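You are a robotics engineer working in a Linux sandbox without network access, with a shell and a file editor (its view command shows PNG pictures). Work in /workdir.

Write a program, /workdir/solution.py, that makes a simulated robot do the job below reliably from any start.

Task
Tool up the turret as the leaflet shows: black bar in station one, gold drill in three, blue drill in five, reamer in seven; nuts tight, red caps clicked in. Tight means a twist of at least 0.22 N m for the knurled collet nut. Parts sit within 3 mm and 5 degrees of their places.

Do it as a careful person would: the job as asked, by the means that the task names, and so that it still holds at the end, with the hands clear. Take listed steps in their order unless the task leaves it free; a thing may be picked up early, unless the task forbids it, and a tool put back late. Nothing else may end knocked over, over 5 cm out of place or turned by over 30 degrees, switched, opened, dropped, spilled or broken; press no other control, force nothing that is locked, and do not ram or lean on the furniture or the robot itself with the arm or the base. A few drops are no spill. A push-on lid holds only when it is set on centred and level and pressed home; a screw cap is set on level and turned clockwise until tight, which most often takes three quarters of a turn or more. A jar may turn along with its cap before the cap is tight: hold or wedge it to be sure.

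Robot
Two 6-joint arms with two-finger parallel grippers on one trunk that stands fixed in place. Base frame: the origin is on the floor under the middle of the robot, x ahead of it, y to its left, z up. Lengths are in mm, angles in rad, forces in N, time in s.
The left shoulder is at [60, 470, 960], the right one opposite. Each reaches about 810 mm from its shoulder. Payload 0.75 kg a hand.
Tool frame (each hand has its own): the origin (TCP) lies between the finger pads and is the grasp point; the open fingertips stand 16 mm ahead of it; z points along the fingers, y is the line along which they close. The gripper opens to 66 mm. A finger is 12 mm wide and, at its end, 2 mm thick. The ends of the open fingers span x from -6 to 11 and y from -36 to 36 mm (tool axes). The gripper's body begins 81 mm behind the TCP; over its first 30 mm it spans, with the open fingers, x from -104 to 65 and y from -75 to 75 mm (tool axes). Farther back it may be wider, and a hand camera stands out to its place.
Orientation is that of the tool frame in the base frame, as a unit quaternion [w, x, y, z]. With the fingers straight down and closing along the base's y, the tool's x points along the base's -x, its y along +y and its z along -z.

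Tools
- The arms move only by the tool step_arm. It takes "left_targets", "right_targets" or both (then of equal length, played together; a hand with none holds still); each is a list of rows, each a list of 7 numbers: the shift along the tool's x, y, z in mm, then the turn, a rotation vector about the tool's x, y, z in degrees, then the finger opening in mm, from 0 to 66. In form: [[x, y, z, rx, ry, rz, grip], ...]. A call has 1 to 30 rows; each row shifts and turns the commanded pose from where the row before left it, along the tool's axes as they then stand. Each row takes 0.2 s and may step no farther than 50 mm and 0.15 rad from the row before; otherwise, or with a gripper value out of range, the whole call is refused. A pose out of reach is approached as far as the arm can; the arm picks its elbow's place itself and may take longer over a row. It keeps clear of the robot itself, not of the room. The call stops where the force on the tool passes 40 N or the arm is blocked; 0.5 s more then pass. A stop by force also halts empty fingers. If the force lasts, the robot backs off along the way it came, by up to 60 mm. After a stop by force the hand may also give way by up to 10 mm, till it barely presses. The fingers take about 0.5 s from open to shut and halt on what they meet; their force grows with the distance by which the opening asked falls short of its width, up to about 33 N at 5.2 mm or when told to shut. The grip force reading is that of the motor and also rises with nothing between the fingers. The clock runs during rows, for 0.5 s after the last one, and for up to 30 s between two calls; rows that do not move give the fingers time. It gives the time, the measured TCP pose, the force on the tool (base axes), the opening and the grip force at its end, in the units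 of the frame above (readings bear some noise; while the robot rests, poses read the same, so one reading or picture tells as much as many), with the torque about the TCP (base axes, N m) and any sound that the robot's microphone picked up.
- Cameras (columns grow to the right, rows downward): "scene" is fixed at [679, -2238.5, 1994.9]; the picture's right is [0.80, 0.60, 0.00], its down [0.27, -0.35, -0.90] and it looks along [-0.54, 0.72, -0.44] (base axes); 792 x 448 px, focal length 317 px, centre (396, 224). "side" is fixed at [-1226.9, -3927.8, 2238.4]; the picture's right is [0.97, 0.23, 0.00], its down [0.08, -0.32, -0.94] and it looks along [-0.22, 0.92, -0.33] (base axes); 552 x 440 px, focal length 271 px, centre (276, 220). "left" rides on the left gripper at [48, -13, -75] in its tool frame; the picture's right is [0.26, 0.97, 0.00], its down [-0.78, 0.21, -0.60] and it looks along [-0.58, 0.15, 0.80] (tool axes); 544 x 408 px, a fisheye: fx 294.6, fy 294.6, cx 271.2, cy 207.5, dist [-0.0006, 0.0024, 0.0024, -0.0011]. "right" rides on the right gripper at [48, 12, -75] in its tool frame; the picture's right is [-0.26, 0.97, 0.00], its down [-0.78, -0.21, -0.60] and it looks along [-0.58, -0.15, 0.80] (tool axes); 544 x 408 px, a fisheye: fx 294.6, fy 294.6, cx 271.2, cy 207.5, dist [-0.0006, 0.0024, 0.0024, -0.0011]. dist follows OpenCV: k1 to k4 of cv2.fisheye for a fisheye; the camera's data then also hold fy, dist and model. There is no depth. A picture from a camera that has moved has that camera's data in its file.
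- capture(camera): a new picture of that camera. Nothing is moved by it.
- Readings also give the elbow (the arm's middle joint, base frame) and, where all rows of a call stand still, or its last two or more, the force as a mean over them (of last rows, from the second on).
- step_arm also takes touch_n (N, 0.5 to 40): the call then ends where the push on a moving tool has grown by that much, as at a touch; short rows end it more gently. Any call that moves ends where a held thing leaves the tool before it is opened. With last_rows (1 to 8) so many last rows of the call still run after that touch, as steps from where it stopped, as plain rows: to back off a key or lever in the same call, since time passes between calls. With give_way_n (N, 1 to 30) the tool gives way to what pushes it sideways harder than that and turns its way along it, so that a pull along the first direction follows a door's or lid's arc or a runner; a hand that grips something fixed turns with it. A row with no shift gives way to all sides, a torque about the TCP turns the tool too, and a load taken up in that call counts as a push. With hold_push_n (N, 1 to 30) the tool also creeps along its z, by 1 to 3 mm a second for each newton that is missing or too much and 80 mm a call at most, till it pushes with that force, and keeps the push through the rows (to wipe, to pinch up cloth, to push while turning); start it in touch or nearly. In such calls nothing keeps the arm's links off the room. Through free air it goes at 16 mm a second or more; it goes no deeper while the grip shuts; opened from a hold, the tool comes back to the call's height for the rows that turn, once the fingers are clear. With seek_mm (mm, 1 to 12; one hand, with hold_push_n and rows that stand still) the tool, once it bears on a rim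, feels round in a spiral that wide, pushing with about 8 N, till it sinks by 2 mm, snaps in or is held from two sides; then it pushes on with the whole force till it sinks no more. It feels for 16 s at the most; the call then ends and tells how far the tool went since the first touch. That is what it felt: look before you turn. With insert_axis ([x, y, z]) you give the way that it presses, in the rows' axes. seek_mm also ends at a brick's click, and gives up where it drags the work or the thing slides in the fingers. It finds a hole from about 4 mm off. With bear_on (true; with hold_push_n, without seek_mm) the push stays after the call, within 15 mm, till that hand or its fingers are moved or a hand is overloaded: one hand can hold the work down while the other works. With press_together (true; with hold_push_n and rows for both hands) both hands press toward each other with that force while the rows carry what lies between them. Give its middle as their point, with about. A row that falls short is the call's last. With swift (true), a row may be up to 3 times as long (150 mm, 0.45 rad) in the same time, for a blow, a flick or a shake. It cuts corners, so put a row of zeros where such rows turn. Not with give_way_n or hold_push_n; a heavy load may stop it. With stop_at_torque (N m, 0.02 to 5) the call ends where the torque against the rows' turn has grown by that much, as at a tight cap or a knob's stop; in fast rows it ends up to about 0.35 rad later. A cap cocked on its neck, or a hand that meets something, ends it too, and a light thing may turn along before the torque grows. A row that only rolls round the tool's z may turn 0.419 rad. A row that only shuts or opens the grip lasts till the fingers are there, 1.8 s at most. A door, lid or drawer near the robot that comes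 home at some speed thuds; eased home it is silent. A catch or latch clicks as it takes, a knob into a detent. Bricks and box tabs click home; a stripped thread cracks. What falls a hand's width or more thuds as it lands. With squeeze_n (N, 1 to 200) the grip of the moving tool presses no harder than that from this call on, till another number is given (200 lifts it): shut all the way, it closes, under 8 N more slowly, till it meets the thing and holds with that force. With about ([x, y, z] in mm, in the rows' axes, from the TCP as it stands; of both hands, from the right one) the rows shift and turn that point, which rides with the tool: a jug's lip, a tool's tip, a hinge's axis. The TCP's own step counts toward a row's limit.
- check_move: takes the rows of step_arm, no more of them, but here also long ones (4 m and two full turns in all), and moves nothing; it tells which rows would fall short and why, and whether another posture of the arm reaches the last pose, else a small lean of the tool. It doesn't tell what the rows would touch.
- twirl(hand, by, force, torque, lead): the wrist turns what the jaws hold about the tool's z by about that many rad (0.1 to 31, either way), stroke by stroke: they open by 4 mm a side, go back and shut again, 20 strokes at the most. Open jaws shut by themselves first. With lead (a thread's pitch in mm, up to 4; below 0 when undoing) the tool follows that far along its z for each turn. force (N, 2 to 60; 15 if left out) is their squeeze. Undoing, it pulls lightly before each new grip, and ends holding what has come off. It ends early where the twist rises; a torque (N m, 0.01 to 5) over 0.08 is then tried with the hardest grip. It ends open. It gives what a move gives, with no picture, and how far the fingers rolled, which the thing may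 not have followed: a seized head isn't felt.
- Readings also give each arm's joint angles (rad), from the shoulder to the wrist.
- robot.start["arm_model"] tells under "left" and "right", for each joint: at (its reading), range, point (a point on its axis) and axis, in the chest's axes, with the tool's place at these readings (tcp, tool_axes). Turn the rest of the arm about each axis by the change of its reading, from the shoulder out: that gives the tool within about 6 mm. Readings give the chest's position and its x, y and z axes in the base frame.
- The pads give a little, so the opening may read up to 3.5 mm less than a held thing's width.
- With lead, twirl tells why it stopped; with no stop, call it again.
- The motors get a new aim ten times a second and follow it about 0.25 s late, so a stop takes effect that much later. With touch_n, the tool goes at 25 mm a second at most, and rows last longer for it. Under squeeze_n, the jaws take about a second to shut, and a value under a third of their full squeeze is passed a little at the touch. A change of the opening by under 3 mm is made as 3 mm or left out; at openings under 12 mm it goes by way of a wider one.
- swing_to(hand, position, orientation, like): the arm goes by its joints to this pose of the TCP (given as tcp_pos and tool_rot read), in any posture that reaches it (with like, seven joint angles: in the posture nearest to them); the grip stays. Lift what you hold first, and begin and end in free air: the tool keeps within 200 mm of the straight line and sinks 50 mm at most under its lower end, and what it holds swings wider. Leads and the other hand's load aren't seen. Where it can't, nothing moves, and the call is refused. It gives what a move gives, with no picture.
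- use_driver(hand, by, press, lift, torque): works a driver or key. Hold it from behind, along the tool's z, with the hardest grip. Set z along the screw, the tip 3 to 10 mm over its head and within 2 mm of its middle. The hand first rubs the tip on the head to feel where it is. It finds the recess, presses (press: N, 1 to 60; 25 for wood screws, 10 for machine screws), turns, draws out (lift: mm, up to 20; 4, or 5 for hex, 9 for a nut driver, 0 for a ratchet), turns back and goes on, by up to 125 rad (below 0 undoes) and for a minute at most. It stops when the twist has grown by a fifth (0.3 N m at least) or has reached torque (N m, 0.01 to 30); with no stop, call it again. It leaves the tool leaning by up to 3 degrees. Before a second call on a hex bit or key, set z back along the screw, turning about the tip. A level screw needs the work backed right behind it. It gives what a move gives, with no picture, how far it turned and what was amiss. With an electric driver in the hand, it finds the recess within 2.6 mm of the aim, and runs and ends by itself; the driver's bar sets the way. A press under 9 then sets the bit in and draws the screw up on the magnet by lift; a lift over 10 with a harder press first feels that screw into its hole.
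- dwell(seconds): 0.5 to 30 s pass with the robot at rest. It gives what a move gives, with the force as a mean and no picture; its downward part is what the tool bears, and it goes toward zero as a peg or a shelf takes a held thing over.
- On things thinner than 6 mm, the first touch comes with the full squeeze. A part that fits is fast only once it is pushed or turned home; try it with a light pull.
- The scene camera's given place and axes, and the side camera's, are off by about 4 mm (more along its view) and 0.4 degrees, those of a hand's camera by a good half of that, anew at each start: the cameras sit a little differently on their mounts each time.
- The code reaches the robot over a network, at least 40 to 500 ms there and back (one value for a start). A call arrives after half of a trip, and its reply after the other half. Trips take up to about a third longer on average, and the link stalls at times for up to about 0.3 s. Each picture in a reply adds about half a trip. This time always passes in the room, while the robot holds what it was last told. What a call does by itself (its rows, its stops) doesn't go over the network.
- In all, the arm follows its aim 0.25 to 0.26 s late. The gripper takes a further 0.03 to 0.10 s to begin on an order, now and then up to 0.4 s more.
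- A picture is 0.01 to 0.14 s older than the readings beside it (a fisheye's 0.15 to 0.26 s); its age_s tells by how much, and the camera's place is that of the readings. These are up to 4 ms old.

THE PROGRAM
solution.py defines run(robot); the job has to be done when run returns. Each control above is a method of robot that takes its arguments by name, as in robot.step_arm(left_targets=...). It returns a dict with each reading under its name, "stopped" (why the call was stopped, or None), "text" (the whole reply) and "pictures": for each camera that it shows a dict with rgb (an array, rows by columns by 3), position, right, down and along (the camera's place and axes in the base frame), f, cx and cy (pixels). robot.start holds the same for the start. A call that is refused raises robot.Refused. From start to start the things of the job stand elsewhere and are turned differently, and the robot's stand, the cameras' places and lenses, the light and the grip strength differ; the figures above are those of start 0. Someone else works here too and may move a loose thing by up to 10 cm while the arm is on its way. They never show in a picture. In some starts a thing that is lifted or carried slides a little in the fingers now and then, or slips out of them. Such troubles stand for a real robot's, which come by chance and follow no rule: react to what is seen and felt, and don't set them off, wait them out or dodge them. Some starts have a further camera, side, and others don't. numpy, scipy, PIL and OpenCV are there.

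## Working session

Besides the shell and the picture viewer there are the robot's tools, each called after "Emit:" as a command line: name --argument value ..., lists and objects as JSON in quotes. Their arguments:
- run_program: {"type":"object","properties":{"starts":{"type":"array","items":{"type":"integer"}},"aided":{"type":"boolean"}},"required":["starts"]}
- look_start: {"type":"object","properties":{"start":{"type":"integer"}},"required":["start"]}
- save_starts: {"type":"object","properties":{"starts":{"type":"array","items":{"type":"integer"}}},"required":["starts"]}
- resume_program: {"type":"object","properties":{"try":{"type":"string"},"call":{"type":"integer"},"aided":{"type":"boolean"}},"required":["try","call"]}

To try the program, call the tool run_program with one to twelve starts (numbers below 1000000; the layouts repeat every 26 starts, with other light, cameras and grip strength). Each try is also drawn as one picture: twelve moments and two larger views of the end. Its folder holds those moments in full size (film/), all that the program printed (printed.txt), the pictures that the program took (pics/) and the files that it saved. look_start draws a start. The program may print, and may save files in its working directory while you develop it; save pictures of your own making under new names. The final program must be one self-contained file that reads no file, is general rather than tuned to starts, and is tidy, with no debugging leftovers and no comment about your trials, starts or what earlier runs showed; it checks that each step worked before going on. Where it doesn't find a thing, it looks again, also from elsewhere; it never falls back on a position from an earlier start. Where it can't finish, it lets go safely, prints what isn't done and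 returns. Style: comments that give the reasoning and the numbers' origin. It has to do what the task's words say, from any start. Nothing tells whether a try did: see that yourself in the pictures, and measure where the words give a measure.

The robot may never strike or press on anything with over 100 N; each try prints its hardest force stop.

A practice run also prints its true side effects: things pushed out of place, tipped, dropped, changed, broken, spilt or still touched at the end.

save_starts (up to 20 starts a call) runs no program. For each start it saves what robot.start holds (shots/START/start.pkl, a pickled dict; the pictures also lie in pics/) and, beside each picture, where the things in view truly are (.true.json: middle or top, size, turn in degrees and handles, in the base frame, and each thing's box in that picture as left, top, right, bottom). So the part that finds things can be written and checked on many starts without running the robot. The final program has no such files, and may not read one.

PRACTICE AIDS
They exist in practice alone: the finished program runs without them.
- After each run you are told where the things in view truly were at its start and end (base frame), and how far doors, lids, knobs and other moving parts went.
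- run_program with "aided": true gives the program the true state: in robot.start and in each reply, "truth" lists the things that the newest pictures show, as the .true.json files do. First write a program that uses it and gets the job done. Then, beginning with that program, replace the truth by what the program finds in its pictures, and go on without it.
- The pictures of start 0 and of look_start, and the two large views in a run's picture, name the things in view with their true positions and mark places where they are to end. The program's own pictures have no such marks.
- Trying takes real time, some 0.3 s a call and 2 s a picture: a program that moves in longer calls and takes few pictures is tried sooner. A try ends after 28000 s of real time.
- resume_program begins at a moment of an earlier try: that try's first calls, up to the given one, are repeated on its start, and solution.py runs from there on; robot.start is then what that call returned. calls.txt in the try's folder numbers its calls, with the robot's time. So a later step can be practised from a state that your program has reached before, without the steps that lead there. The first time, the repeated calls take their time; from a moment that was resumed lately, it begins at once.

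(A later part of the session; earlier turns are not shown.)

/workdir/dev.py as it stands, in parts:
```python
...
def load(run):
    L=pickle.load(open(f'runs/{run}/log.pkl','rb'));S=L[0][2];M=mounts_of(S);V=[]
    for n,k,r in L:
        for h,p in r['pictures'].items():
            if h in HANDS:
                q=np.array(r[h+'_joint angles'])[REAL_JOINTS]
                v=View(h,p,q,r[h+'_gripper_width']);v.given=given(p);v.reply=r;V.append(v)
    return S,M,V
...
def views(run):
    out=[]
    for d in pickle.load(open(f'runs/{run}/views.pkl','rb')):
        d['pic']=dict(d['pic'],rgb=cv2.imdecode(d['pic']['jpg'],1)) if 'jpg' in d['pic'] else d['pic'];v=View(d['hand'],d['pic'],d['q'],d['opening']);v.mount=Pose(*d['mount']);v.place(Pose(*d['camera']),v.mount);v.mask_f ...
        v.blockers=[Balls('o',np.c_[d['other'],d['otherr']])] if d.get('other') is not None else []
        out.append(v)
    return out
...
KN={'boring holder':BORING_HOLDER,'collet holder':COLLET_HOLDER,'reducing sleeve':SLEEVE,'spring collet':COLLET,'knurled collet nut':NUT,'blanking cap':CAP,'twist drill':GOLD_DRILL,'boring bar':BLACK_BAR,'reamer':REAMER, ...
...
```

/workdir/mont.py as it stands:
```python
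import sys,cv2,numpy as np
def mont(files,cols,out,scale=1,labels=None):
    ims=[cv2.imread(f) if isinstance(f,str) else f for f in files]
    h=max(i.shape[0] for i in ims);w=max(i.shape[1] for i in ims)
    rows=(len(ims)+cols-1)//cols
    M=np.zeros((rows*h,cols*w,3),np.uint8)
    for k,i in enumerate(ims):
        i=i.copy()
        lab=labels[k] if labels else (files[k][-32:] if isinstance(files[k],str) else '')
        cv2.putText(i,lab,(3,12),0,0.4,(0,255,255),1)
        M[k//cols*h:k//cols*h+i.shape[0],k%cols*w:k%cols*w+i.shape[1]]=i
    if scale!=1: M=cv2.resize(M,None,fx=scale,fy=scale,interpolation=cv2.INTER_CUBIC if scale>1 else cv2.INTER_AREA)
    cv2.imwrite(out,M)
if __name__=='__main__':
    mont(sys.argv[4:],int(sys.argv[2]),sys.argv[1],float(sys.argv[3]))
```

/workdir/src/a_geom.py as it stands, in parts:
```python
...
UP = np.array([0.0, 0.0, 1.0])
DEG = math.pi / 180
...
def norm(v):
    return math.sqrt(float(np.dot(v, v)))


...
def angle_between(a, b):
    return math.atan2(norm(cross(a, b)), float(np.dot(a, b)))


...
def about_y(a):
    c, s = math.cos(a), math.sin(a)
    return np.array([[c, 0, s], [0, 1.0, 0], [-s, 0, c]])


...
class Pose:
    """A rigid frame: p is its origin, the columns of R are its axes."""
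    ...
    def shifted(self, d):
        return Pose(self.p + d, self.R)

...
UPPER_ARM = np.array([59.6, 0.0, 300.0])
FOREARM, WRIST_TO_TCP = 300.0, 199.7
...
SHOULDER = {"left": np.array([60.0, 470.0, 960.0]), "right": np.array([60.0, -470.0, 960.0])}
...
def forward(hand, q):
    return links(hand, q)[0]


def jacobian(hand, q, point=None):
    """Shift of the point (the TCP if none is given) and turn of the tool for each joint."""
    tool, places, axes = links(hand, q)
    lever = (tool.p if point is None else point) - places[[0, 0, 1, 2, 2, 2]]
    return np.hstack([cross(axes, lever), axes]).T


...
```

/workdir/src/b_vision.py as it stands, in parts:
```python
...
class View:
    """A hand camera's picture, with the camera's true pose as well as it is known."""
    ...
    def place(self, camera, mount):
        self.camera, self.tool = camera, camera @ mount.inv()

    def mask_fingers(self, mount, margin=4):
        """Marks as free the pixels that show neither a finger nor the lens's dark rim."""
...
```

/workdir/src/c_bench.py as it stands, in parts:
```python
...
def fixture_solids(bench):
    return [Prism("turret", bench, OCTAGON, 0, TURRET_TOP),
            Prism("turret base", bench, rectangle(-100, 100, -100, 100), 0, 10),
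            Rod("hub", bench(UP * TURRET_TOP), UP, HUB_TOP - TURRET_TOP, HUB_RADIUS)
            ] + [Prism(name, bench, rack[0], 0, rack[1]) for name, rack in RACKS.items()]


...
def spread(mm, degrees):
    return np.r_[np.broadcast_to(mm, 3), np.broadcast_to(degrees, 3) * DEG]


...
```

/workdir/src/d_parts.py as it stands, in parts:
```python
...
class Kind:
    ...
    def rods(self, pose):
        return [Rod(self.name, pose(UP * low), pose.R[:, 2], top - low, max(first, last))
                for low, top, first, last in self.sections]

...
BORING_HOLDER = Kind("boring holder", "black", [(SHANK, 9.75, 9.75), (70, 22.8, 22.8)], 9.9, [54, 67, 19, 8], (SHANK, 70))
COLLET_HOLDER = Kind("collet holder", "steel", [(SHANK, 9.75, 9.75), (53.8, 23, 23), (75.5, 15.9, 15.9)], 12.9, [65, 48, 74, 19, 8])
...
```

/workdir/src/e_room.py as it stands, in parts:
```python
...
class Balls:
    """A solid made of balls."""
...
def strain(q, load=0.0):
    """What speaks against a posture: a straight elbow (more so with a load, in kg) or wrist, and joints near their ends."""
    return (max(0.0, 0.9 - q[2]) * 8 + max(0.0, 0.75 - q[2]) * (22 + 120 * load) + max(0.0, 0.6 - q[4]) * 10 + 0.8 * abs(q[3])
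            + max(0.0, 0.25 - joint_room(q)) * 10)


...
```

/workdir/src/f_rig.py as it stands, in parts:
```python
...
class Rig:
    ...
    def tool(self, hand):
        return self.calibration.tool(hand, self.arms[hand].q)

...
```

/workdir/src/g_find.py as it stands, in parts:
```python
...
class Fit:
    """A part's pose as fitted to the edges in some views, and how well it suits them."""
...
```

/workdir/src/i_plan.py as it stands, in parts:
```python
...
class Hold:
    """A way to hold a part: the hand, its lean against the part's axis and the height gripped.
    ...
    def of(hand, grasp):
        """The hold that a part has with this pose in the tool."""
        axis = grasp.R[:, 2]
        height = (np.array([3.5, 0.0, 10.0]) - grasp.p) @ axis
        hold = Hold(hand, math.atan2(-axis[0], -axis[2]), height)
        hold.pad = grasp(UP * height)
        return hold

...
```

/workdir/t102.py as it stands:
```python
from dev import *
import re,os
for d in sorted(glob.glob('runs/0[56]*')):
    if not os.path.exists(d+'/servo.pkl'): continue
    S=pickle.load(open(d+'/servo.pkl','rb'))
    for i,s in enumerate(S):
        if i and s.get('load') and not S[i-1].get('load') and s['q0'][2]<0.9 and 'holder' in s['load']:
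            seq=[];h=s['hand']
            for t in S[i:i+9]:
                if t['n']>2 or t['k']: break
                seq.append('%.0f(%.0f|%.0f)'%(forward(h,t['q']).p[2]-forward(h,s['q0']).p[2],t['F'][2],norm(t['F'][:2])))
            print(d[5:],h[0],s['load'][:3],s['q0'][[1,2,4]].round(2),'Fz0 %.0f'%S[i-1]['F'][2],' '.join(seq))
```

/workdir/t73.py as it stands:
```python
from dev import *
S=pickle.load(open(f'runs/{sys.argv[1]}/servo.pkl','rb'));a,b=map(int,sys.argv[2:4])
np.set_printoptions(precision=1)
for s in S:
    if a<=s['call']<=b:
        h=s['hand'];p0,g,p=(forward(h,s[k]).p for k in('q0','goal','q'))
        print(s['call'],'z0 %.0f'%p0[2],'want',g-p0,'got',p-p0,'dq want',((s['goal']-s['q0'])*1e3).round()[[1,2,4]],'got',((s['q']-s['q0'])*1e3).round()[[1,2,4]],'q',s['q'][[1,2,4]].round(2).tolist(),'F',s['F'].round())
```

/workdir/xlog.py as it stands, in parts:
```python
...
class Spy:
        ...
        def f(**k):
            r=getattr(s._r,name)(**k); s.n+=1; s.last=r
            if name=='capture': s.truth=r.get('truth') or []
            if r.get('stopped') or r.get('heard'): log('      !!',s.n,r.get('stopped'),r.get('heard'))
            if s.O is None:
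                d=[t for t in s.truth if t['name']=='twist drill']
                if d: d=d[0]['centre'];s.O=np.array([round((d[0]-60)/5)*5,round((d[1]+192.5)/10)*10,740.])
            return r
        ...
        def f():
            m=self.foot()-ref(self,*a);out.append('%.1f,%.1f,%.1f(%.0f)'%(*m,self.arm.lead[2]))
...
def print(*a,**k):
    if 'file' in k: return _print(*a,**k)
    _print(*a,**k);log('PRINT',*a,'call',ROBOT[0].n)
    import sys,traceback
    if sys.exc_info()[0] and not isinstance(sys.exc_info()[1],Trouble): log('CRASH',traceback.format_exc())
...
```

```bash
cd /workdir; python3 t73.py 064_start225 262 316; python3 t102.py | cut -c1-170; sed -n 1,270p src/a_geom.py | grep -n -A22 "^def strain"; grep -n -A12 "^def raised" src/*.py;  grep -n -A60 "^class Fit" src/*.py | cut -d- -f3-
```

```text
263 z0 856 want [  6.9   5.1 -12.8] got [  5.6   4.3 -16.5] dq want [ 59. -76.  24.] got [ 60. -66.  16.] q [0.98, 0.97, 0.32] F [-15. -11.   2.]
264 z0 840 want [10.7  8.9 -6.6] got [10.7  8.8 -8.5] dq want [  76. -128.   49.] got [  80. -131.   52.] q [1.06, 0.84, 0.37] F [-17. -14.   4.]
265 z0 831 want [ 7.   6.4 -5.7] got [ 7.4  5.7 -5.4] dq want [  61. -102.   37.] got [  62. -106.   45.] q [1.12, 0.74, 0.41] F [-18. -14.   3.]
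267 z0 826 want [-0.1  0.   8. ] got [-1.1 -0.8 -0. ] dq want [-14.   1.  13.] got [-2. -1. 14.] q [1.12, 0.73, 0.43] F [20. 15. -8.]
268 z0 826 want [2.9 2.2 7.9] got [1.8 0.1 2.1] dq want [ -5.  -3. -19.] got [ -1.   1. -12.] q [1.12, 0.73, 0.42] F [ 16.  12. -10.]
269 z0 828 want [0.6 1.7 7.9] got [0.2 0.  0.3] dq want [-10.  -2.   1.] got [-1.  1. -2.] q [1.12, 0.73, 0.41] F [  9.   5. -11.]
270 z0 829 want [0.8 2.  8. ] got [-0.7  1.   0.7] dq want [-8. -4. -0.] got [-1.  0.  0.] q [1.12, 0.73, 0.41] F [ 16.  14. -14.]
271 z0 829 want [1.4 1.  7.9] got [-0.1  1.   1. ] dq want [-9. -4.  1.] got [-0. -1. -2.] q [1.12, 0.73, 0.41] F [ 11.  10. -17.]
273 z0 830 want [1.5 0.  7.9] got [-0.3 -2.4 -2.5] dq want [-10.  -3.   6.] got [-1.  4.  7.] q [1.12, 0.73, 0.42] F [12.  8. -8.]
274 z0 828 want [2.  2.5 8. ] got [-0.2  2.1  1.3] dq want [-4. -8. -7.] got [  0.   1. -11.] q [1.12, 0.74, 0.41] F [ 23.  16. -10.]
275 z0 829 want [1.8 0.2 7.9] got [-1.  -1.  -1.3] dq want [-8. -9.  9.] got [-1.  2.  9.] q [1.11, 0.74, 0.42] F [  2.   2. -12.]
276 z0 828 want [3.1 1.4 7.9] got [3.2 1.1 7.3] dq want [ -3. -11.  -5.] got [ -0. -17.   3.] q [1.11, 0.72, 0.42] F [  2.   0. -10.]
277 z0 835 want [-0.1  0.   8. ] got [ 0.3 -0.   0.7] dq want [-13.  -1.  14.] got [-0. -2.  1.] q [1.11, 0.72, 0.42] F [ 26.  20. -17.]
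278 z0 836 want [1.3 1.3 7.9] got [-0.8  0.7  0.4] dq want [-9. -2. -3.] got [-1. -0.  3.] q [1.11, 0.72, 0.42] F [ 21.  18. -17.]
280 z0 836 want [2.2 0.7 7.9] got [-0.9 -1.  -1.6] dq want [-8. -2. -6.] got [-1.  1.  9.] q [1.11, 0.72, 0.43] F [-8. -5. -4.]
281 z0 834 want [3.3 1.8 7.9] got [3.6 0.3 3.6] dq want [ -4.  -4. -19.] got [ -0.   0. -24.] q [1.11, 0.72, 0.41] F [ 0. -2. -7.]
282 z0 838 want [-1.2  0.9  8. ] got [-0.9  0.  -0.6] dq want [-13.  -2.  20.] got [-0. -1.  6.] q [1.11, 0.72, 0.41] F [ 18.  14. -13.]
283 z0 837 want [0.5 1.5 8. ] got [-2.9  1.2 -0.7] dq want [-9. -4.  4.] got [-0. -5. 20.] q [1.11, 0.71, 0.43] F [  9.   9. -14.]
284 z0 837 want [3.5 0.3 7.9] got [ 3.2 -0.2  3.6] dq want [ -8.   1. -17.] got [ -1.   0. -18.] q [1.11, 0.71, 0.42] F [ 29.  23. -16.]
286 z0 840 want [-0.6 -0.2  7.9] got [-3.6 -2.1 -7.3] dq want [-15.   2.  16.] got [ 1.  9. 19.] q [1.11, 0.72, 0.43] F [ 16.  14. -11.]
287 z0 833 want [4.  2.6 7.9] got [3.  0.7 3.6] dq want [ -1.  -8. -24.] got [ -1.   1. -23.] q [1.11, 0.72, 0.41] F [ 17.  14. -11.]
288 z0 837 want [-0.1  0.1  8. ] got [-1.  -0.5 -0.8] dq want [-13.  -1.  14.] got [-1. -1. 10.] q [1.11, 0.72, 0.42] F [ 14.  10. -15.]
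289 z0 836 want [2.8 1.9 7.9] got [0.8 2.  3. ] dq want [ -5.  -4. -16.] got [ -1.  -1. -12.] q [1.11, 0.72, 0.41] F [ 20.  16. -15.]
291 z0 839 want [ 1.2 -0.6  7.9] got [-1.5 -2.5 -4.8] dq want [-12.  -1.   8.] got [-1.  9.  8.] q [1.11, 0.73, 0.42] F [18. 15. -9.]
292 z0 834 want [3.5 2.5 7.9] got [2.  0.6 2.6] dq want [ -1. -11. -15.] got [  0.  -1. -14.] q [1.11, 0.73, 0.4] F [-1. -1. -8.]
293 z0 837 want [0.8 1.4 8. ] got [0.  1.  3.1] dq want [-7. -9.  9.] got [-1. -8.  9.] q [1.11, 0.72, 0.41] F [ -3.  -1. -10.]
294 z0 840 want [0.6 0.3 7.9] got [-0.9  1.   0.6] dq want [-12.  -1.   7.] got [ 0. -5.  8.] q [1.11, 0.72, 0.42] F [ 13.  10. -13.]
295 z0 840 want [ 2.1 -0.3  7.9] got [ 1.1 -0.6  1.3] dq want [-11.   3.  -6.] got [-0. -3.  0.] q [1.11, 0.71, 0.42] F [ 14.  11. -15.]
297 z0 842 want [0.8 0.2 7.9] got [-1.2 -2.2 -3.6] dq want [-13.   5.  -2.] got [-1.  7.  8.] q [1.11, 0.72, 0.43] F [16. 13. -7.]
298 z0 838 want [2.4 2.6 8. ] got [1.3 2.5 2.1] dq want [ -5.  -2. -20.] got [  0.   6. -30.] q [1.11, 0.73, 0.4] F [ 23.  19. -11.]
299 z0 840 want [-0.1  0.1  8. ] got [-1.8 -1.8 -3.3] dq want [-13.  -1.  14.] got [-2.  5. 14.] q [1.1, 0.73, 0.41] F [ 19.  14. -15.]
300 z0 837 want [3.7 3.2 8. ] got [2.2 1.7 3.7] dq want [  0.  -9. -24.] got [ -0.  -0. -21.] q [1.1, 0.73, 0.39] F [ 15.  11. -14.]
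301 z0 841 want [0.6 0.9 8. ] got [-0.4  0.9  0.8] dq want [-9. -7. 12.] got [-0. -1.  0.] q [1.1, 0.73, 0.39] F [ 22.  18. -17.]
303 z0 841 want [1.7 0.4 7.9] got [-0.1 -0.7  0.6] dq want [-7. -8.  6.] got [-1. -5. 13.] q [1.1, 0.73, 0.41] F [ 6.  4. -6.]
304 z0 842 want [1.7 1.2 7.9] got [ 0.5 -0.3  0.3] dq want [-8. -3. -5.] got [-0.  1. -2.] q [1.1, 0.73, 0.4] F [ 3.  1. -7.]
305 z0 842 want [1.2 1.6 8. ] got [-0.3  0.9  0.8] dq want [-8. -4. -3.] got [-0. -0. -2.] q [1.1, 0.73, 0.4] F [  8.   8. -10.]
306 z0 843 want [1.4 0.6 7.9] got [ 0.8 -0.9  0.5] dq want [-9. -3.  1.] got [-1.  0. -0.] q [1.1, 0.73, 0.4] F [  6.   4. -13.]
307 z0 844 want [0.6 1.5 8. ] got [-1.5  2.2  0.7] dq want [-9. -4.  2.] got [-0. -1.  1.] q [1.1, 0.73, 0.4] F [ 12.  10. -14.]
308 z0 844 want [ 2.1 -0.6  7.9] got [ 1.4 -0.9  2. ] dq want [-10.  -2.   3.] got [-1. -4.  3.] q [1.1, 0.72, 0.4] F [ 14.  11. -16.]
313 z0 888 want [-7.5 -6.5  6.9] got [-6.  -4.6 28.4] dq want [-72. 119. -47.] got [-100.  121.  -58.] q [0.97, 0.79, 0.38] F [20. 16. -3.]
314 z0 916 want [-20.4 -18.   -4.4] got [-20.4 -17.4  -2.3] dq want [-116.  219.  -67.] got [-119.  219.  -69.] q [0.85, 1.01, 0.31] F [16. 14. -3.]
315 z0 914 want [-345.8 -453.6  170.5] got [-346.7 -455.8  169.8] dq want [-1404.   994.  1287.] got [-1424.  1011.  1265.] q [-0.57, 2.02, 1.58] F [5. 2. 4.]
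316 z0 1081 want [ -15.5  -52.6 -131.2] got [ -13.5  -53.3 -130.3] dq want [   2.  444. -467.] got [   7.  438. -469.] q [-0.57, 2.47, 1.12] F [ 1. -1.  4.]
057_start132 l col [1.13 0.77 0.57] Fz0 5 -0(-6|1) 2(-10|20) 6(-13|23) 15(-12|22) 21(-12|17)
057_start147 r col [1.19 0.64 0.5 ] Fz0 4 0(-11|25) 2(-7|6) 4(-10|2) 5(-16|26) 6(-15|10) 0(-12|25) 7(-9|7) 0(-14|32) 9(-2|19)
057_start147 l col [1.14 0.73 0.75] Fz0 4 0(-9|22) 1(-10|7) 9(-11|15) 25(-11|29) 37(-11|1) 47(-10|3)
057_start154 l bor [1.12 0.83 0.69] Fz0 3 0(-8|4) 2(-7|8) 6(-13|26) 15(-14|25) 24(-14|17)
057_start155 l bor [1.   0.88 0.72] Fz0 2 1(-6|1) 1(-10|27) 7(-11|20) 41(-0|3)
058_start156 r bor [1.06 0.77 0.78] Fz0 -5 0(-3|23) 3(-10|12) 5(-11|13) 14(-10|10) 24(-11|1)
058_start158 l col [1.09 0.84 0.47] Fz0 4 0(-10|17) 1(-10|5) 6(-10|1) 26(-13|24)
058_start176 l col [1.16 0.8  0.37] Fz0 6 0(-11|24) 2(-11|12) 5(-10|4) 13(-12|15) 13(-8|24) 15(-7|2) 20(-7|8)
058_start178 l col [1.07 0.87 0.63] Fz0 4 0(-7|2) 2(-11|12) 9(-13|25) 21(-13|20)
058_start180 l bor [1.09 0.82 0.65] Fz0 4 0(-11|26) 1(-9|8) 10(-9|9) 5(-11|22) 10(-10|3) 8(-11|18) 10(-11|10) 14(-11|3) 12(-9|22)
058_start181 l bor [1.01 0.88 0.73] Fz0 -5 0(-4|17) 3(-11|25) 8(-11|11) 22(-11|13)
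058_start181 l bor [0.98 0.88 0.75] Fz0 -5 0(-4|1) 2(-10|13) 8(-11|10) 25(-11|16)
059_start158 l col [1.09 0.85 0.47] Fz0 -4 -0(-6|20) 0(-6|1) 3(-12|4) 12(-13|8) 27(-12|22)
060_start158 l col [1.08 0.86 0.46] Fz0 -7 0(-5|18) 1(-4|7) 3(-11|5) 11(-11|8) 27(-12|23)
061_start182 r bor [1.06 0.78 0.77] Fz0 -4 1(-2|4) 3(-10|6) 8(-11|13) 25(-11|28)
061_start196 r bor [1.05 0.83 0.75] Fz0 -5 0(-5|7) 1(-4|5) 3(-11|3) 14(-11|9) 32(-11|14) 44(-12|2)
063_start200 r col [1.08 0.86 0.96] Fz0 4 -0(-7|2) 2(-11|2) 12(-11|25) 23(-10|23)
063_start205 r col [1.07 0.87 0.96] Fz0 4 -0(-8|9) 5(-10|17) 20(-10|18)
063_start205 r bor [1.06 0.83 0.55] Fz0 3 0(-10|27) 1(-10|2) 5(-10|8) 22(-11|10)
064_start225 l col [1.02 0.89 0.6 ] Fz0 -4 0(-5|20) 0(-7|5) 6(-10|15) 22(-11|7) 24(-11|9) 30(-11|4)
064_start225 r col [1.12 0.73 0.41] Fz0 3 -0(-8|25) 2(-10|20) 2(-11|10) 3(-14|21) 4(-17|15) 2(-8|14) 3(-10|28) 2(-12|3) 9(-10|2)
src/e_room.py:104:def raised(hand, q, height):
src/e_room.py-105-    """The posture that much higher: straight up, or where that would stretch the arm, about the shoulder."""
src/e_room.py-106-    if not height:
src/e_room.py-107-        return q
src/e_room.py-108-    tool = forward(hand, q)
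src/e_room.py-109-    # At 1130 mm the hand is clear of everything; further up, the wrist would come over the shoulder.
src/e_room.py-110-    height = float(np.clip(1130 - tool.p[2], 0, height))
src/e_room.py-111-    swing = height / max(norm((tool.p - SHOULDER[hand])[:2]), 200)
src/e_room.py-112-    straight_up = inverse(hand, tool.shifted(UP * height))
src/e_room.py-113-    if joint_room(straight_up) > 0 and straight_up[2] > 0.8 and np.abs(straight_up - q).max() < 1.2:
src/e_room.py-114-        return straight_up
src/e_room.py-115-    return np.clip(q + swing * np.array([0, -1, 0, 0, math.cos(q[3]), 0]), JOINT_LOW, JOINT_HIGH)
src/e_room.py-116-
src/g_find.py:159:class Fit:
    """A part's pose as fitted to the edges in some views, and how well it suits them."""

    def __init__(self, kind, pose, doubt, views, solids, reaches=(5, 3, 2), start=None):
        """pose and doubt are what is known beforehand: the spread of the middle's place and of the turn."""
        self.kind, self.views = kind, views
        middle = Pose(UP * kind.length / 2)
        expected, fitted, prior = pose @ middle, (start or pose) @ middle, np.linalg.inv(doubt)
        for reach in reaches:
            found, rows = [], []
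            for view in views:
                edges = part_edges(kind, fitted @ middle.inv(), view, solids, 2.0)
                offset, weight, gain, seen = find_edges(view, view.camera, edges, reach)
                found.append((offset, weight, seen))
                rows.append(np.hstack([gain, cross(edges.points - fitted.p, gain)]))
            (offset, weight, seen), rows = (np.concatenate(column) for column in zip(*found)), np.vstack(rows)
            step, self.information, _ = robust_step(rows, offset, weight, 0.4 * reach, prior, fitted.step_to(expected))
            fitted = fitted.nudged(step)
        self.pose, self.middle = fitted @ middle.inv(), fitted.p
        self.count = int(seen.sum())
        # A few points in view agree with anything, so they count as so many misses more.
        self.agrees = agreement(offset - rows @ step, weight, seen) * self.count / (self.count + 12)
        self.solids = solids

    @cached_property
    def coloured(self):
        """From 0 to 1: whether the part's place has the part's colour."""
        core, found = self.pose(self.kind.core), []
        for view in self.views:
            shown = core[view.shows(core) & ~hidden(self.solids + view.blockers, view.camera.p, core, -0.5)]
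            found.append(has_colour(self.kind.colour, colour_ratios(view, view.project(shown)) - view.backdrop.wood))
        found = np.concatenate(found)
        return min(1.0, found.sum() / (len(found) + 2) / {"steel": 0.45, "black": 0.6}.get(self.kind.colour, 0.75))

    @property
    def merit(self):
        return self.agrees * self.coloured


STANDING = np.diag(spread([2.5, 2.5, 0.3], 0.1) ** 2)


def credit(fit):
    """The merit of a loose part's fit. Leaning and standing on its head are rare, so they take better evidence."""
    upward = fit.pose.R[2, 2]
    return fit.merit - 0.1 * (math.cos(55 * DEG) < abs(upward) < math.cos(0.5 * DEG)) - 0.03 * (upward < -0.9)


def fit_at_rest(kind, pose, views, bench, solids):
    """Fits a loose part as resting in the hole, or on the level surface, that it is close to."""
    def fit(start, doubt):
        return Fit(kind, start, doubt, views, solids, (7, 4, 3, 2))

    def over_ground(point):
        return UP * (point[2] - bench.p[2] - level_under(point[None], bench)[0])

    axis, middle = pose.R[:, 2], pose(UP * kind.length / 2)
    foot, tilt = middle - UP * kind.length / 2, math.acos(min(abs(axis[2]), 1.0))
    if tilt < 7 * DEG and not kind.stands:
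        # It can only be in a hole, and that keeps it upright.
        return fit(Pose(foot), np.diag(spread([0.8, 0.8, 0.5], 0.5) ** 2))
```

```bash
cd /workdir; grep -n -A22 "^def strain" src/*.py | cut -d- -f3-; grep -n "UPPER_ARM\b.*=\|FOREARM.*=" src/*.py | head -3; cat > t103.py <<'E'
from dev import *
import os
rows=[]
for d in sorted(glob.glob('runs/0[56]*')):
    if not os.path.exists(d+'/servo.pkl'): continue
    S=pickle.load(open(d+'/servo.pkl','rb'))
    for i,s in enumerate(S):
        if i and s.get('load') and not S[i-1].get('load') and s['q0'][2]<0.95 and 'holder' in s['load']:
            seq=[];h=s['hand']
            for t in S[i:i+9]:
                if t['n']>2 or t['k']: break
                J=jacobian(h,t['q']);tau=J[:3].T@t['F']/1000+J[3:].T@t['M']
                seq.append('%.0f(%.1f)'%((t['q'][1]-s['q0'][1])*1e3,tau[1]))
            q=s['q0'];reach=(about_y(q[1]) @ UPPER_ARM)[0] + FOREARM * math.sin(q[1] + q[2])
            tip=norm((forward(h,q).p-SHOULDER[h])[:2])
            rows.append((reach,'%s %s %s %s reach %.0f tip %.0f strain %.1f'%(d[5:].replace('start',''),h[0],s['load'][:3],q[[1,2,4]].round(2),reach,tip,strain(q,(COLLET_HOLDER if 'col' in s['load'] else BORING_HOLDER).mass)),' '.join(seq)))
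for r in sorted(rows): print(*r[1:])
print(COLLET_HOLDER.mass,BORING_HOLDER.mass)
E
python3 t103.py | cut -c1-200
```

```text
src/e_room.py:98:def strain(q, load=0.0):
    """What speaks against a posture: a straight elbow (more so with a load, in kg) or wrist, and joints near their ends."""
    return (max(0.0, 0.9 - q[2]) * 8 + max(0.0, 0.75 - q[2]) * (22 + 120 * load) + max(0.0, 0.6 - q[4]) * 10 + 0.8 * abs(q[3])
            + max(0.0, 0.25 - joint_room(q)) * 10)


def raised(hand, q, height):
    """The posture that much higher: straight up, or where that would stretch the arm, about the shoulder."""
    if not height:
        return q
    tool = forward(hand, q)
    # At 1130 mm the hand is clear of everything; further up, the wrist would come over the shoulder.
    height = float(np.clip(1130 - tool.p[2], 0, height))
    swing = height / max(norm((tool.p - SHOULDER[hand])[:2]), 200)
    straight_up = inverse(hand, tool.shifted(UP * height))
    if joint_room(straight_up) > 0 and straight_up[2] > 0.8 and np.abs(straight_up - q).max() < 1.2:
        return straight_up
    return np.clip(q + swing * np.array([0, -1, 0, 0, math.cos(q[3]), 0]), JOINT_LOW, JOINT_HIGH)


def edge_room(bench, points):
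    """How far points are from the table's edges."""
    x, y, _ = bench.inv()(points).T
src/a_geom.py:126:UPPER_ARM = np.array([59.6, 0.0, 300.0])
src/a_geom.py:127:FOREARM, WRIST_TO_TCP = 300.0, 199.7
063_205 l bor [1.09 0.94 0.67] reach 563 tip 666 strain 2.2 -5(-0.8) -5(5.8) -8(7.0) -27(4.8) -46(5.8)
057_148 r col [0.95 0.94 0.82] reach 564 tip 653 strain 0.6 -1(5.9) -1(5.3) -11(4.2) -41(4.7) -53(7.5) -55(7.5)
061_187 l bor [1.01 0.95 0.6 ] reach 564 tip 684 strain 1.3 -2(4.5) -4(5.3) -5(7.8) -38(5.5)
057_133 l col [1.04 0.94 0.65] reach 564 tip 684 strain 1.8 -2(5.6) -3(6.2) -11(6.3) -45(5.5)
058_166 l col [1.   0.94 0.61] reach 564 tip 684 strain 1.1 -2(5.4) -2(6.0) -9(5.7) -41(5.4)
064_220 r col [0.96 0.94 0.74] reach 564 tip 662 strain 0.4 -2(4.8) -2(5.4) -11(4.7) -40(4.9) -57(6.8) -59(6.9)
058_159 l col [1.04 0.94 0.67] reach 565 tip 682 strain 1.8 -1(4.0) -2(6.3) -3(8.0) -15(7.7) -54(5.3)
057_153 l bor [0.99 0.92 0.75] reach 566 tip 660 strain 0.6 1(1.1) -3(3.6) -19(5.3) -43(5.8)
057_147 l col [1.   0.92 0.56] reach 566 tip 689 strain 1.3 -1(5.4) -1(5.9) -5(7.4) -22(5.9) -43(6.8)
063_204 l col [1.05 0.92 0.57] reach 567 tip 704 strain 2.3 -2(3.7) -3(5.2) -5(5.6) -19(6.8) -46(6.3)
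064_225 l col [1.02 0.89 0.6 ] reach 569 tip 690 strain 1.2 -2(0.4) -2(3.9) -9(5.3) -38(6.4) -41(6.6) -44(7.6)
057_155 l bor [1.   0.88 0.72] reach 570 tip 671 strain 0.9 0(4.2) -2(2.5) -11(4.7) -58(0.4)
058_181 l bor [0.98 0.88 0.75] reach 570 tip 671 strain 0.7 -0(2.4) -0(5.1) -9(5.8) -39(5.3)
058_181 l bor [1.01 0.88 0.73] reach 570 tip 671 strain 0.9 -1(-0.1) -4(3.7) -14(5.6) -38(5.6)
063_205 r col [1.07 0.87 0.96] reach 571 tip 636 strain 2.1 -0(3.4) -6(3.5) -38(3.0)
058_178 l col [1.07 0.87 0.63] reach 572 tip 705 strain 2.4 -2(4.6) -2(6.0) -11(5.8) -39(6.7)
060_158 l col [1.08 0.86 0.46] reach 572 tip 716 strain 3.7 -4(0.8) -6(1.9) -7(7.5) -16(7.2) -45(6.0)
063_200 r col [1.08 0.86 0.96] reach 573 tip 638 strain 2.3 -1(4.3) -2(6.4) -15(2.8) -41(2.7)
059_158 l col [1.09 0.85 0.47] reach 574 tip 717 strain 3.8 -2(1.5) -3(4.4) -5(7.9) -16(7.9) -46(5.8)
058_158 l col [1.09 0.84 0.47] reach 574 tip 718 strain 3.9 -5(4.6) -6(6.4) -5(7.0) -44(5.9)
057_154 l bor [1.12 0.83 0.69] reach 575 tip 695 strain 3.2 -1(5.1) -2(6.2) -5(5.2) -33(5.8) -48(7.4)
061_196 r bor [1.05 0.83 0.75] reach 576 tip 683 strain 2.2 -2(2.0) -3(2.5) -3(7.2) -15(6.3) -48(5.7) -67(7.8)
063_205 r bor [1.06 0.83 0.55] reach 576 tip 704 strain 2.5 -3(3.1) -5(7.1) -6(6.3) -37(6.5)
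058_176 l col [1.16 0.8  0.37] reach 576 tip 721 strain 5.5 -7(3.2) -9(6.1) -8(6.7) -18(6.0) -32(1.9) -33(5.4) -32(6.3)
058_180 l bor [1.09 0.82 0.65] reach 577 tip 696 strain 2.7 -5(3.4) -7(5.0) -8(5.3) -15(4.5) -15(7.5) -17(4.6) -19(6.3) -22(7.1) -25(3.4)
061_182 r bor [1.06 0.78 0.77] reach 580 tip 682 strain 2.2 -2(1.5) -3(6.1) -10(5.6) -40(3.6)
058_156 r bor [1.06 0.77 0.78] reach 581 tip 682 strain 2.4 -8(-1.9) -9(5.5) -10(5.9) -19(5.7) -29(7.1)
057_132 l col [1.13 0.77 0.57] reach 581 tip 718 strain 3.9 -1(4.1) -2(4.5) -9(5.9) -24(5.7) -39(6.3)
057_147 l col [1.14 0.73 0.75] reach 584 tip 683 strain 5.0 -2(2.0) -2(5.8) -13(5.4) -44(2.8) -66(7.5) -72(6.6)
064_225 r col [1.12 0.73 0.41] reach 584 tip 738 strain 6.7 -2(2.6) -3(4.9) -4(6.7) -5(7.6) -5(10.4) -6(4.0) -6(4.3) -7(8.0) -7(7.6)
057_147 r col [1.19 0.64 0.5 ] reach 591 tip 741 strain 14.3 -4(4.3) -7(6.4) -8(8.0) -8(8.6) -8(9.9) -6(5.1) -7(7.2) -13(5.9) -15(3.9)
0.4465571238350635 0.5150412033317753
```

```bash
cd /workdir; ls runs/*/views.pkl | wc -l; ls -d runs/06*; df -h . | tail -1; sed -n 130,160p src/g_find.py; grep -n -A12 "^def agreement" src/*.py | cut -d- -f3-; grep -n -A40 "^def find_edges" src/*.py | cut -d- -f3-; cat t83.py
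```

```text
114
runs/060_start158
runs/061_start182
runs/061_start187
runs/061_start190
runs/061_start193
runs/061_start196
runs/061_start198
runs/062_start190
runs/063_start200
runs/063_start201
runs/063_start202
runs/063_start203
runs/063_start204
runs/063_start205
runs/063_start206
runs/063_start207
runs/063_start209
runs/063_start210
runs/063_start211
runs/063_start214
runs/064_start215
runs/064_start216
runs/064_start217
runs/064_start218
runs/064_start219
runs/064_start220
runs/064_start221
runs/064_start222
runs/064_start223
runs/064_start224
runs/064_start225
runs/064_start226
/dev/vda        252G  9.9G   72G  13% /
        return all(rod.distance(spot) > 10 for rod in self.known)

    def spots(self, most):
        """The best places, one by one."""
        for _ in range(most):
            if self.merit.max() < 0.1:
                return
            spot = self.cells[np.unravel_index(self.merit.argmax(), self.merit.shape)]
            self.merit[:, np.linalg.norm((self.cells[0] - spot)[..., :2], axis=-1) < 24] = 0
            yield spot


def views_of(point, views, solids, most=5):
    """The views that show the point and its surroundings best."""
    cloud = point + 20 * np.array([(0, 0, 0), (1, 0, 0), (-1, 0, 0), (0, 1, 0), (0, -1, 0), (0, 0, 1)])
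    rated = []
    for view in views:
        share = (view.shows(cloud) & ~hidden(solids + view.blockers, view.camera.p, cloud + 3 * UP)).mean()
        if share > 0.4:
            rated.append((share ** 2 / norm(point - view.camera.p), view))
    return [view for _, view in sorted(rated, key=lambda pair: -pair[0])[:most]]


def part_edges(kind, pose, view, solids, spacing):
    edges = kind.edges(pose, view.camera.p, spacing)
    edges = edges[view.shows(edges.points)]
    return edges[~hidden(solids + view.blockers, view.camera.p, edges.points + 0.7 * UP, -0.3)]


class Fit:
    """A part's pose as fitted to the edges in some views, and how well it suits them."""
src/b_vision.py:225:def agreement(offset, weight, seen):
    """The share of the points in view that lie on an edge of the picture."""
    return float((np.minimum(2 * weight, 1) * np.exp(-0.5 * (offset / 0.9) ** 2)).sum() / max(seen.sum(), 1))


def fit_camera(view, camera, doubt, edges, reaches, start=None, masked=True):
    """Moves the camera till the edges fall on those of its picture.

    Returns the pose, the edges' information about it, their agreement and how many were in view.
    """
    prior, fitted = np.linalg.inv(doubt), start or camera
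    for reach in reaches:
        offset, weight, gain, seen = find_edges(view, fitted, edges, reach, masked)
src/b_vision.py:179:def find_edges(view, camera, edges, reach, masked=True):
    """Looks across each model edge for the picture's edge, up to reach pixels each way.

    Returns its offset in pixels, a weight from 0 to 1, the pixels for each mm that the point
    moves, and whether the point could be looked at.
    """
    pixels, normal, gain = edge_frames(view, camera, edges)
    steps = np.arange(-math.ceil(reach) - 2, math.ceil(reach) + 3, dtype=float)
    places = pixels[:, None] + steps[:, None] * normal[:, None]
    along = np.c_[normal[:, 1], -normal[:, 0]][:, None]
    profile = sum(sample(view.image, places + k * along) for k in (-1.0, 0.0, 1.0)) / 3
    change = (profile[:, 2:] - profile[:, :-2]) / 2
    strength = np.sqrt((change ** 2).mean(2))
    darker = np.sign((edges.side * gain).sum(1))[:, None]
    strength = np.where(darker * change.mean(2) > 0, 0, strength)
    free = view.free if masked else np.ones_like(view.free)
    clear = sample(free, places[:, 1:-1], cv2.INTER_NEAREST) > 0
    before, middle, after = strength[:, :-2], strength[:, 1:-1], strength[:, 2:]
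    peak = (middle >= before) & (middle > after) & clear[:, 1:-1]
    # The root keeps a strong stray edge from outbidding the near one.
    merit = np.where(peak, np.sqrt(middle) * np.exp(-0.5 * (steps[2:-2] / (0.7 * reach)) ** 2), 0)
    rows, best = np.arange(len(pixels)), merit.argmax(1)
    a, b, c = before[rows, best], middle[rows, best], after[rows, best]
    offset = steps[2:-2][best] + np.clip(0.5 * (a - c) / np.minimum(a - 2 * b + c, -1e-6), -0.5, 0.5)
    seen = clear[:, clear.shape[1] // 2]
    # Grain gives slopes of up to 1.5 levels a pixel; from 7.5 on an edge counts in full.
    weight = np.clip((b - 1.5) / 6, 0, 1) * (merit[rows, best] > 0) * seen
    return offset, weight, gain, seen


EDGE_NOISE = 1.0  # pixels; more than one point's scatter, as neighbours share their errors


def robust_step(rows, offset, weight, scale, prior, prior_step):
    """Least squares for rows @ step = offset with a prior, far points counting less and less.

    Returns the step, and the information matrix and vector that the edges alone give.
    """
    step = np.zeros(rows.shape[1])
    for width in (2 * scale, scale, scale):
        w = weight / (1 + ((offset - rows @ step) / width) ** 2) ** 2 / EDGE_NOISE ** 2
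# refind loose parts from the last 18 views before a state; compare with truth
from off import *
KN={'boring holder':BORING_HOLDER,'collet holder':COLLET_HOLDER,'reducing sleeve':SLEEVE,'spring collet':COLLET,'knurled collet nut':NUT,'blanking cap':CAP,'twist drill':GOLD_DRILL,'boring bar':BLACK_BAR,'reamer':REAMER,'short spot drill':BLUE_DRILL}
import re
for run in sys.argv[1:]:
    job=job_from(f'runs/{run}/state_0.pkl');sc=job.scout;B=sc.bench
    call=int(re.search(r'STATE 0 call (\d+)',open(f'runs/{run}/log.txt').read())[1])
    D=pickle.load(open(f'runs/{run}/views.pkl','rb'));D=[d for d in D if d['call']<=call][12:];W=[]
    for d in D:
        d['pic']=dict(d['pic'],rgb=cv2.imdecode(d['pic']['jpg'],1));v=View(d['hand'],d['pic'],d['q'],d['opening']);v.mount=Pose(*d['mount']);v.place(B@Pose(*d['camera']),v.mount);v.mask_fingers(v.mount)
        v.blockers=[Balls('o',np.c_[B(d['other']),d['otherr']])];W.append(v)
    T={(t['name'],tuple(t['centre'])):t for d in D for t in d['truth'] if t['name'] in KN};O=D[-1]['O']
    sc.close_ups=lambda p:(print('    close',B.inv()(p).round()),[])[1]
    old=list(sc.parts);sc.parts=[];t0=time.time();sc.find_loose(W,[Pose(m.point-UP*d) for m,d in job.slots],60)
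    def errs(parts):
        out=[]
        for p in parts:
            m=B.inv()(p.middle)+O;t=min((t for t in T.values() if KN[t['name']] is p.kind),key=lambda t:norm(t['centre']-m))
            out.append((norm(t['centre']-m),abs(angle_between(p.pose.R[:,2],UP)/DEG-t['tilt']),p.kind.name))
        return out
    for nm,P in(('old',old),('new',sc.parts)):
        E=errs(P);print(run,nm,len(P),'t%.0f'%(time.time()-t0),'mean %.1f'%np.mean([e[0] for e in E]),[(round(e[0],1),round(e[1]),e[2]) for e in E if e[0]>2.5 or e[1]>4])
    if len(sys.argv)==2:
        print([(t['centre'],t['tilt']) for t in T.values() if t['name']=='spring collet'])
        for P in (old,sc.parts): print([((B.inv()(p.middle)+O).round(),p.pose.R[:,2].round(2)) for p in P if p.kind is COLLET])
        for p in sc.parts:
            if p.kind is COLLET:
                S=sc.solids([p]);near=views_of(p.middle,W,S)
                for ax in (UP,-UP):
                    f=Fit(COLLET,COLLET.resting(ax,p.middle*[1,1,0]+UP*B.p[2]),STANDING,near,S,(7,4,3,2));print(len(near),ax,(B.inv()(f.middle)+O).round(1),round(f.merit,2),f.count)
        import dev
        osp=dev.search_part
        def sp(kind,spot,dirs,views,solids,bench,tries):
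            r=osp(kind,spot,dirs,views,solids,bench,tries)
            if kind is COLLET and max(f.merit for f in r)>.4: print('spot',(B.inv()(spot)+O).round(),len(views),[((B.inv()(f.middle)+O).round(),round(angle_between(f.pose.R[:,2],UP)/DEG),round(f.merit,2)) for f in r])
            return r
        dev.search_part=sp;sc.parts=[];sc.find_loose(W,[Pose(m.point-UP*d) for m,d in job.slots],60)
```

```bash
cd /workdir; cat > t104.py <<'E'
from dev import *
import os
KINDS={k.name:k for k in KN.values()}
out=[]
for run in sys.argv[2:]:
    D=pickle.load(open(f'{run}/views.pkl','rb'))
    prev=None
    for i,d in enumerate(D):
        if not d['held']: prev=None;continue
        kind=KINDS[d['held'][0]];g=Pose(*d['held'][1]);g0=prev if prev is not None else g;prev=g
        pic=dict(d['pic'],rgb=cv2.imdecode(d['pic']['jpg'],1));v=View(d['hand'],pic,d['q'],d['opening']);v.mount=Pose(*d['mount']);v.place(Pose(*d['camera']),v.mount);v.mask_fingers(v.mount)
        v.blockers=[Balls('o',np.c_[d['other'],d['otherr']])] if d.get('other') is not None else []
        solids=fixture_solids(Pose(np.zeros(3)))+[r for n,p in d['parts'] for r in KINDS[n].rods(Pose(*p))]
        R=np.kron(np.eye(2),v.tool.R);doubt=R@np.diag(spread([1.5,0.5,1.5],[1.5,3,1.5])**2)@R.T
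        pose=v.tool@g0;t0=time.process_time()
        fit=Fit(kind,pose,doubt,[v],solids,(8,5,3,2))
        h=Hold.of(d['hand'],g0).height
        c=[np.array(t['centre'])-d['O'] for t in d['truth'] if KN.get(t['name']) is kind] if d['O'] is not None else []
        def err(f): return min([norm(x-f.middle) for x in c],default=-1)
        slid=[(s,Fit(kind,pose.shifted(s*pose.R[:,2]),4*doubt,[v],solids,(8,5,3,2))) for s in range(-5*int((kind.length+4-h)/5),11,5) if s]
        out.append(dict(run=run[5:],i=i,kind=kind.name,h=h,base=(fit.agrees,fit.count,err(fit),norm(fit.middle-pose(UP*kind.length/2)),angle_between(fit.pose.R[:,2],pose.R[:,2])/DEG),slid=[(s,f.agrees,f.count,err(f),norm(f.middle-fit.middle)) for s,f in slid],t=time.process_time()-t0))
pickle.dump(out,open(sys.argv[1],'wb'))
E
ulimit -v 3000000; (timeout 500 python3 t104.py /tmp/sl_a.pkl runs/064* & timeout 500 python3 t104.py /tmp/sl_b.pkl runs/063* runs/061* ; wait); cat > t105.py <<'E'
import pickle,numpy as np,sys
O=[o for f in sys.argv[1:] for o in pickle.load(open(f,'rb'))]
print(len(O),np.mean([o['t'] for o in O]))
for o in O:
    a,n,e,mv,ang=o['base'];far=[s for s in o['slid'] if s[4]>3]
    b=max(far,key=lambda s:s[1],default=(0,0,0,0,0))
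    if e>3.5 or b[1]>a-0.01 or mv>3 or ang>4.5: print(o['run'],o['i'],o['kind'],'h%.0f'%o['h'],'base a%.2f n%d err %.1f mv %.1f ang %.1f'%o['base'],'| slid %d a%.2f n%d err %.1f d%.0f'%b,'FALSE' if b[1]>a and b[3]>e+1 else '')
E
python3 t105.py /tmp/sl_a.pkl /tmp/sl_b.pkl | head -120
```

```text
Traceback (most recent call last):
  File "/workdir/t104.py", line 6, in <module>
    D=pickle.load(open(f'{run}/views.pkl','rb'))
                  ~~~~^^^^^^^^^^^^^^^^^^^^^^^^^
FileNotFoundError: [Errno 2] No such file or directory: 'runs/063_start203/views.pkl'
Traceback (most recent call last):
  File "/workdir/t105.py", line 2, in <module>
    O=[o for f in sys.argv[1:] for o in pickle.load(open(f,'rb'))]
                                                    ~~~~^^^^^^^^
FileNotFoundError: [Errno 2] No such file or directory: '/tmp/sl_b.pkl'
```

```bash
cd /workdir; python3 t105.py /tmp/sl_a.pkl | cut -c1-170 | head -100; (ulimit -v 3000000; nohup python3 t104.py /tmp/sl_b.pkl $(ls runs/06[13]*/views.pkl runs/058*/views.pkl | xargs -n1 dirname) >/dev/null 2>&1 &)
```

```text
510 0.04140934150784324
064_start215 30 red cap h24 base a0.64 n80 err 214.8 mv 0.2 ang 0.1 | slid 5 a0.35 n77 err 213.7 d5 
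064_start215 31 red cap h24 base a0.57 n81 err 116.2 mv 0.5 ang 0.4 | slid 5 a0.38 n74 err 118.6 d7 
064_start215 41 red cap h26 base a0.68 n83 err 211.1 mv 0.1 ang 0.4 | slid 5 a0.36 n77 err 209.0 d5 
064_start215 44 red cap h24 base a0.66 n85 err 214.0 mv 0.1 ang 0.1 | slid 5 a0.28 n72 err 215.5 d10 
064_start215 45 red cap h24 base a0.56 n85 err 122.0 mv 0.2 ang 0.5 | slid 5 a0.32 n76 err 124.3 d6 
064_start215 99 reamer h51 base a0.68 n83 err 3.2 mv 1.0 ang 2.0 | slid 5 a0.67 n86 err 6.2 d4 
064_start215 100 reamer h51 base a0.65 n81 err 2.6 mv 0.1 ang 0.4 | slid 5 a0.70 n84 err 7.4 d6 FALSE
064_start215 159 blue drill h51 base a0.45 n68 err 2.9 mv 0.4 ang 0.2 | slid 5 a0.52 n67 err 7.5 d5 FALSE
064_start216 90 reamer h51 base a0.74 n92 err 1.7 mv 0.7 ang 1.6 | slid 5 a0.77 n86 err 3.7 d4 FALSE
064_start217 72 spring collet h36 base a0.50 n91 err 5.5 mv 2.2 ang 1.0 | slid -5 a0.58 n94 err 2.3 d3 
064_start217 76 reamer h49 base a0.65 n76 err 2.9 mv 0.6 ang 1.3 | slid 5 a0.66 n75 err 3.3 d4 
064_start217 136 black bar h52 base a0.65 n91 err 2.3 mv 0.5 ang 0.3 | slid 10 a0.71 n85 err 8.5 d7 FALSE
064_start218 43 red cap h25 base a0.54 n92 err 187.0 mv 0.1 ang 0.0 | slid 10 a0.30 n93 err 186.0 d11 
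064_start218 67 spring collet h36 base a0.59 n98 err 3.7 mv 0.7 ang 0.5 | slid -5 a0.38 n106 err 8.7 d6 
064_start218 81 blue drill h51 base a0.61 n77 err 1.2 mv 0.9 ang 0.8 | slid -5 a0.65 n73 err 4.7 d4 FALSE
064_start218 87 reamer h51 base a0.48 n89 err 3.2 mv 2.3 ang 4.4 | slid 5 a0.55 n89 err 9.2 d7 FALSE
064_start219 61 spring collet h36 base a0.63 n94 err 1.4 mv 1.4 ang 6.0 | slid 10 a0.40 n95 err 9.6 d10 
064_start219 146 black bar h51 base a0.75 n79 err 1.5 mv 0.2 ang 1.5 | slid 5 a0.76 n77 err 3.9 d4 FALSE
064_start220 75 gold drill h52 base a0.59 n100 err 0.6 mv 0.1 ang 0.1 | slid 5 a0.59 n100 err 4.9 d5 
064_start220 76 gold drill h52 base a0.57 n98 err 0.9 mv 0.9 ang 0.1 | slid 5 a0.69 n100 err 4.3 d4 FALSE
064_start221 77 reamer h50 base a0.70 n87 err 4.2 mv 1.1 ang 2.4 | slid 5 a0.59 n88 err 7.7 d5 
064_start222 80 gold drill h53 base a0.55 n99 err 0.7 mv 1.9 ang 1.5 | slid -50 a0.60 n74 err 48.0 d48 FALSE
064_start223 77 reamer h51 base a0.72 n95 err 1.9 mv 0.5 ang 0.6 | slid 5 a0.72 n90 err 6.5 d6 FALSE
064_start223 82 gold drill h52 base a0.64 n101 err 0.7 mv 0.7 ang 0.5 | slid -5 a0.63 n108 err 4.3 d5 
064_start224 29 red cap h25 base a0.57 n84 err 119.1 mv 0.1 ang 0.1 | slid 5 a0.31 n77 err 119.1 d6 
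064_start224 30 red cap h25 base a0.60 n85 err 131.7 mv 0.9 ang 0.4 | slid 5 a0.30 n73 err 137.5 d13 
064_start224 34 red cap h24 base a0.59 n83 err 268.2 mv 0.1 ang 0.0 | slid 5 a0.33 n78 err 265.5 d5 
064_start224 35 red cap h24 base a0.53 n85 err 228.4 mv 0.1 ang 0.3 | slid 5 a0.28 n74 err 226.9 d10 
064_start224 75 gold drill h53 base a0.63 n100 err 0.7 mv 0.5 ang 0.6 | slid 10 a0.66 n93 err 10.2 d10 FALSE
064_start224 76 gold drill h53 base a0.54 n96 err 0.9 mv 1.1 ang 1.9 | slid 10 a0.60 n91 err 9.2 d9 FALSE
064_start224 77 gold drill h53 base a0.51 n97 err 1.1 mv 0.5 ang 1.0 | slid 10 a0.68 n98 err 7.8 d8 FALSE
064_start225 146 reamer h52 base a0.64 n95 err 0.8 mv 0.1 ang 0.0 | slid 5 a0.63 n87 err 3.5 d4 
064_start226 126 black bar h51 base a0.28 n86 err 44.0 mv 1.6 ang 4.2 | slid -40 a0.74 n80 err 6.0 d41 
```

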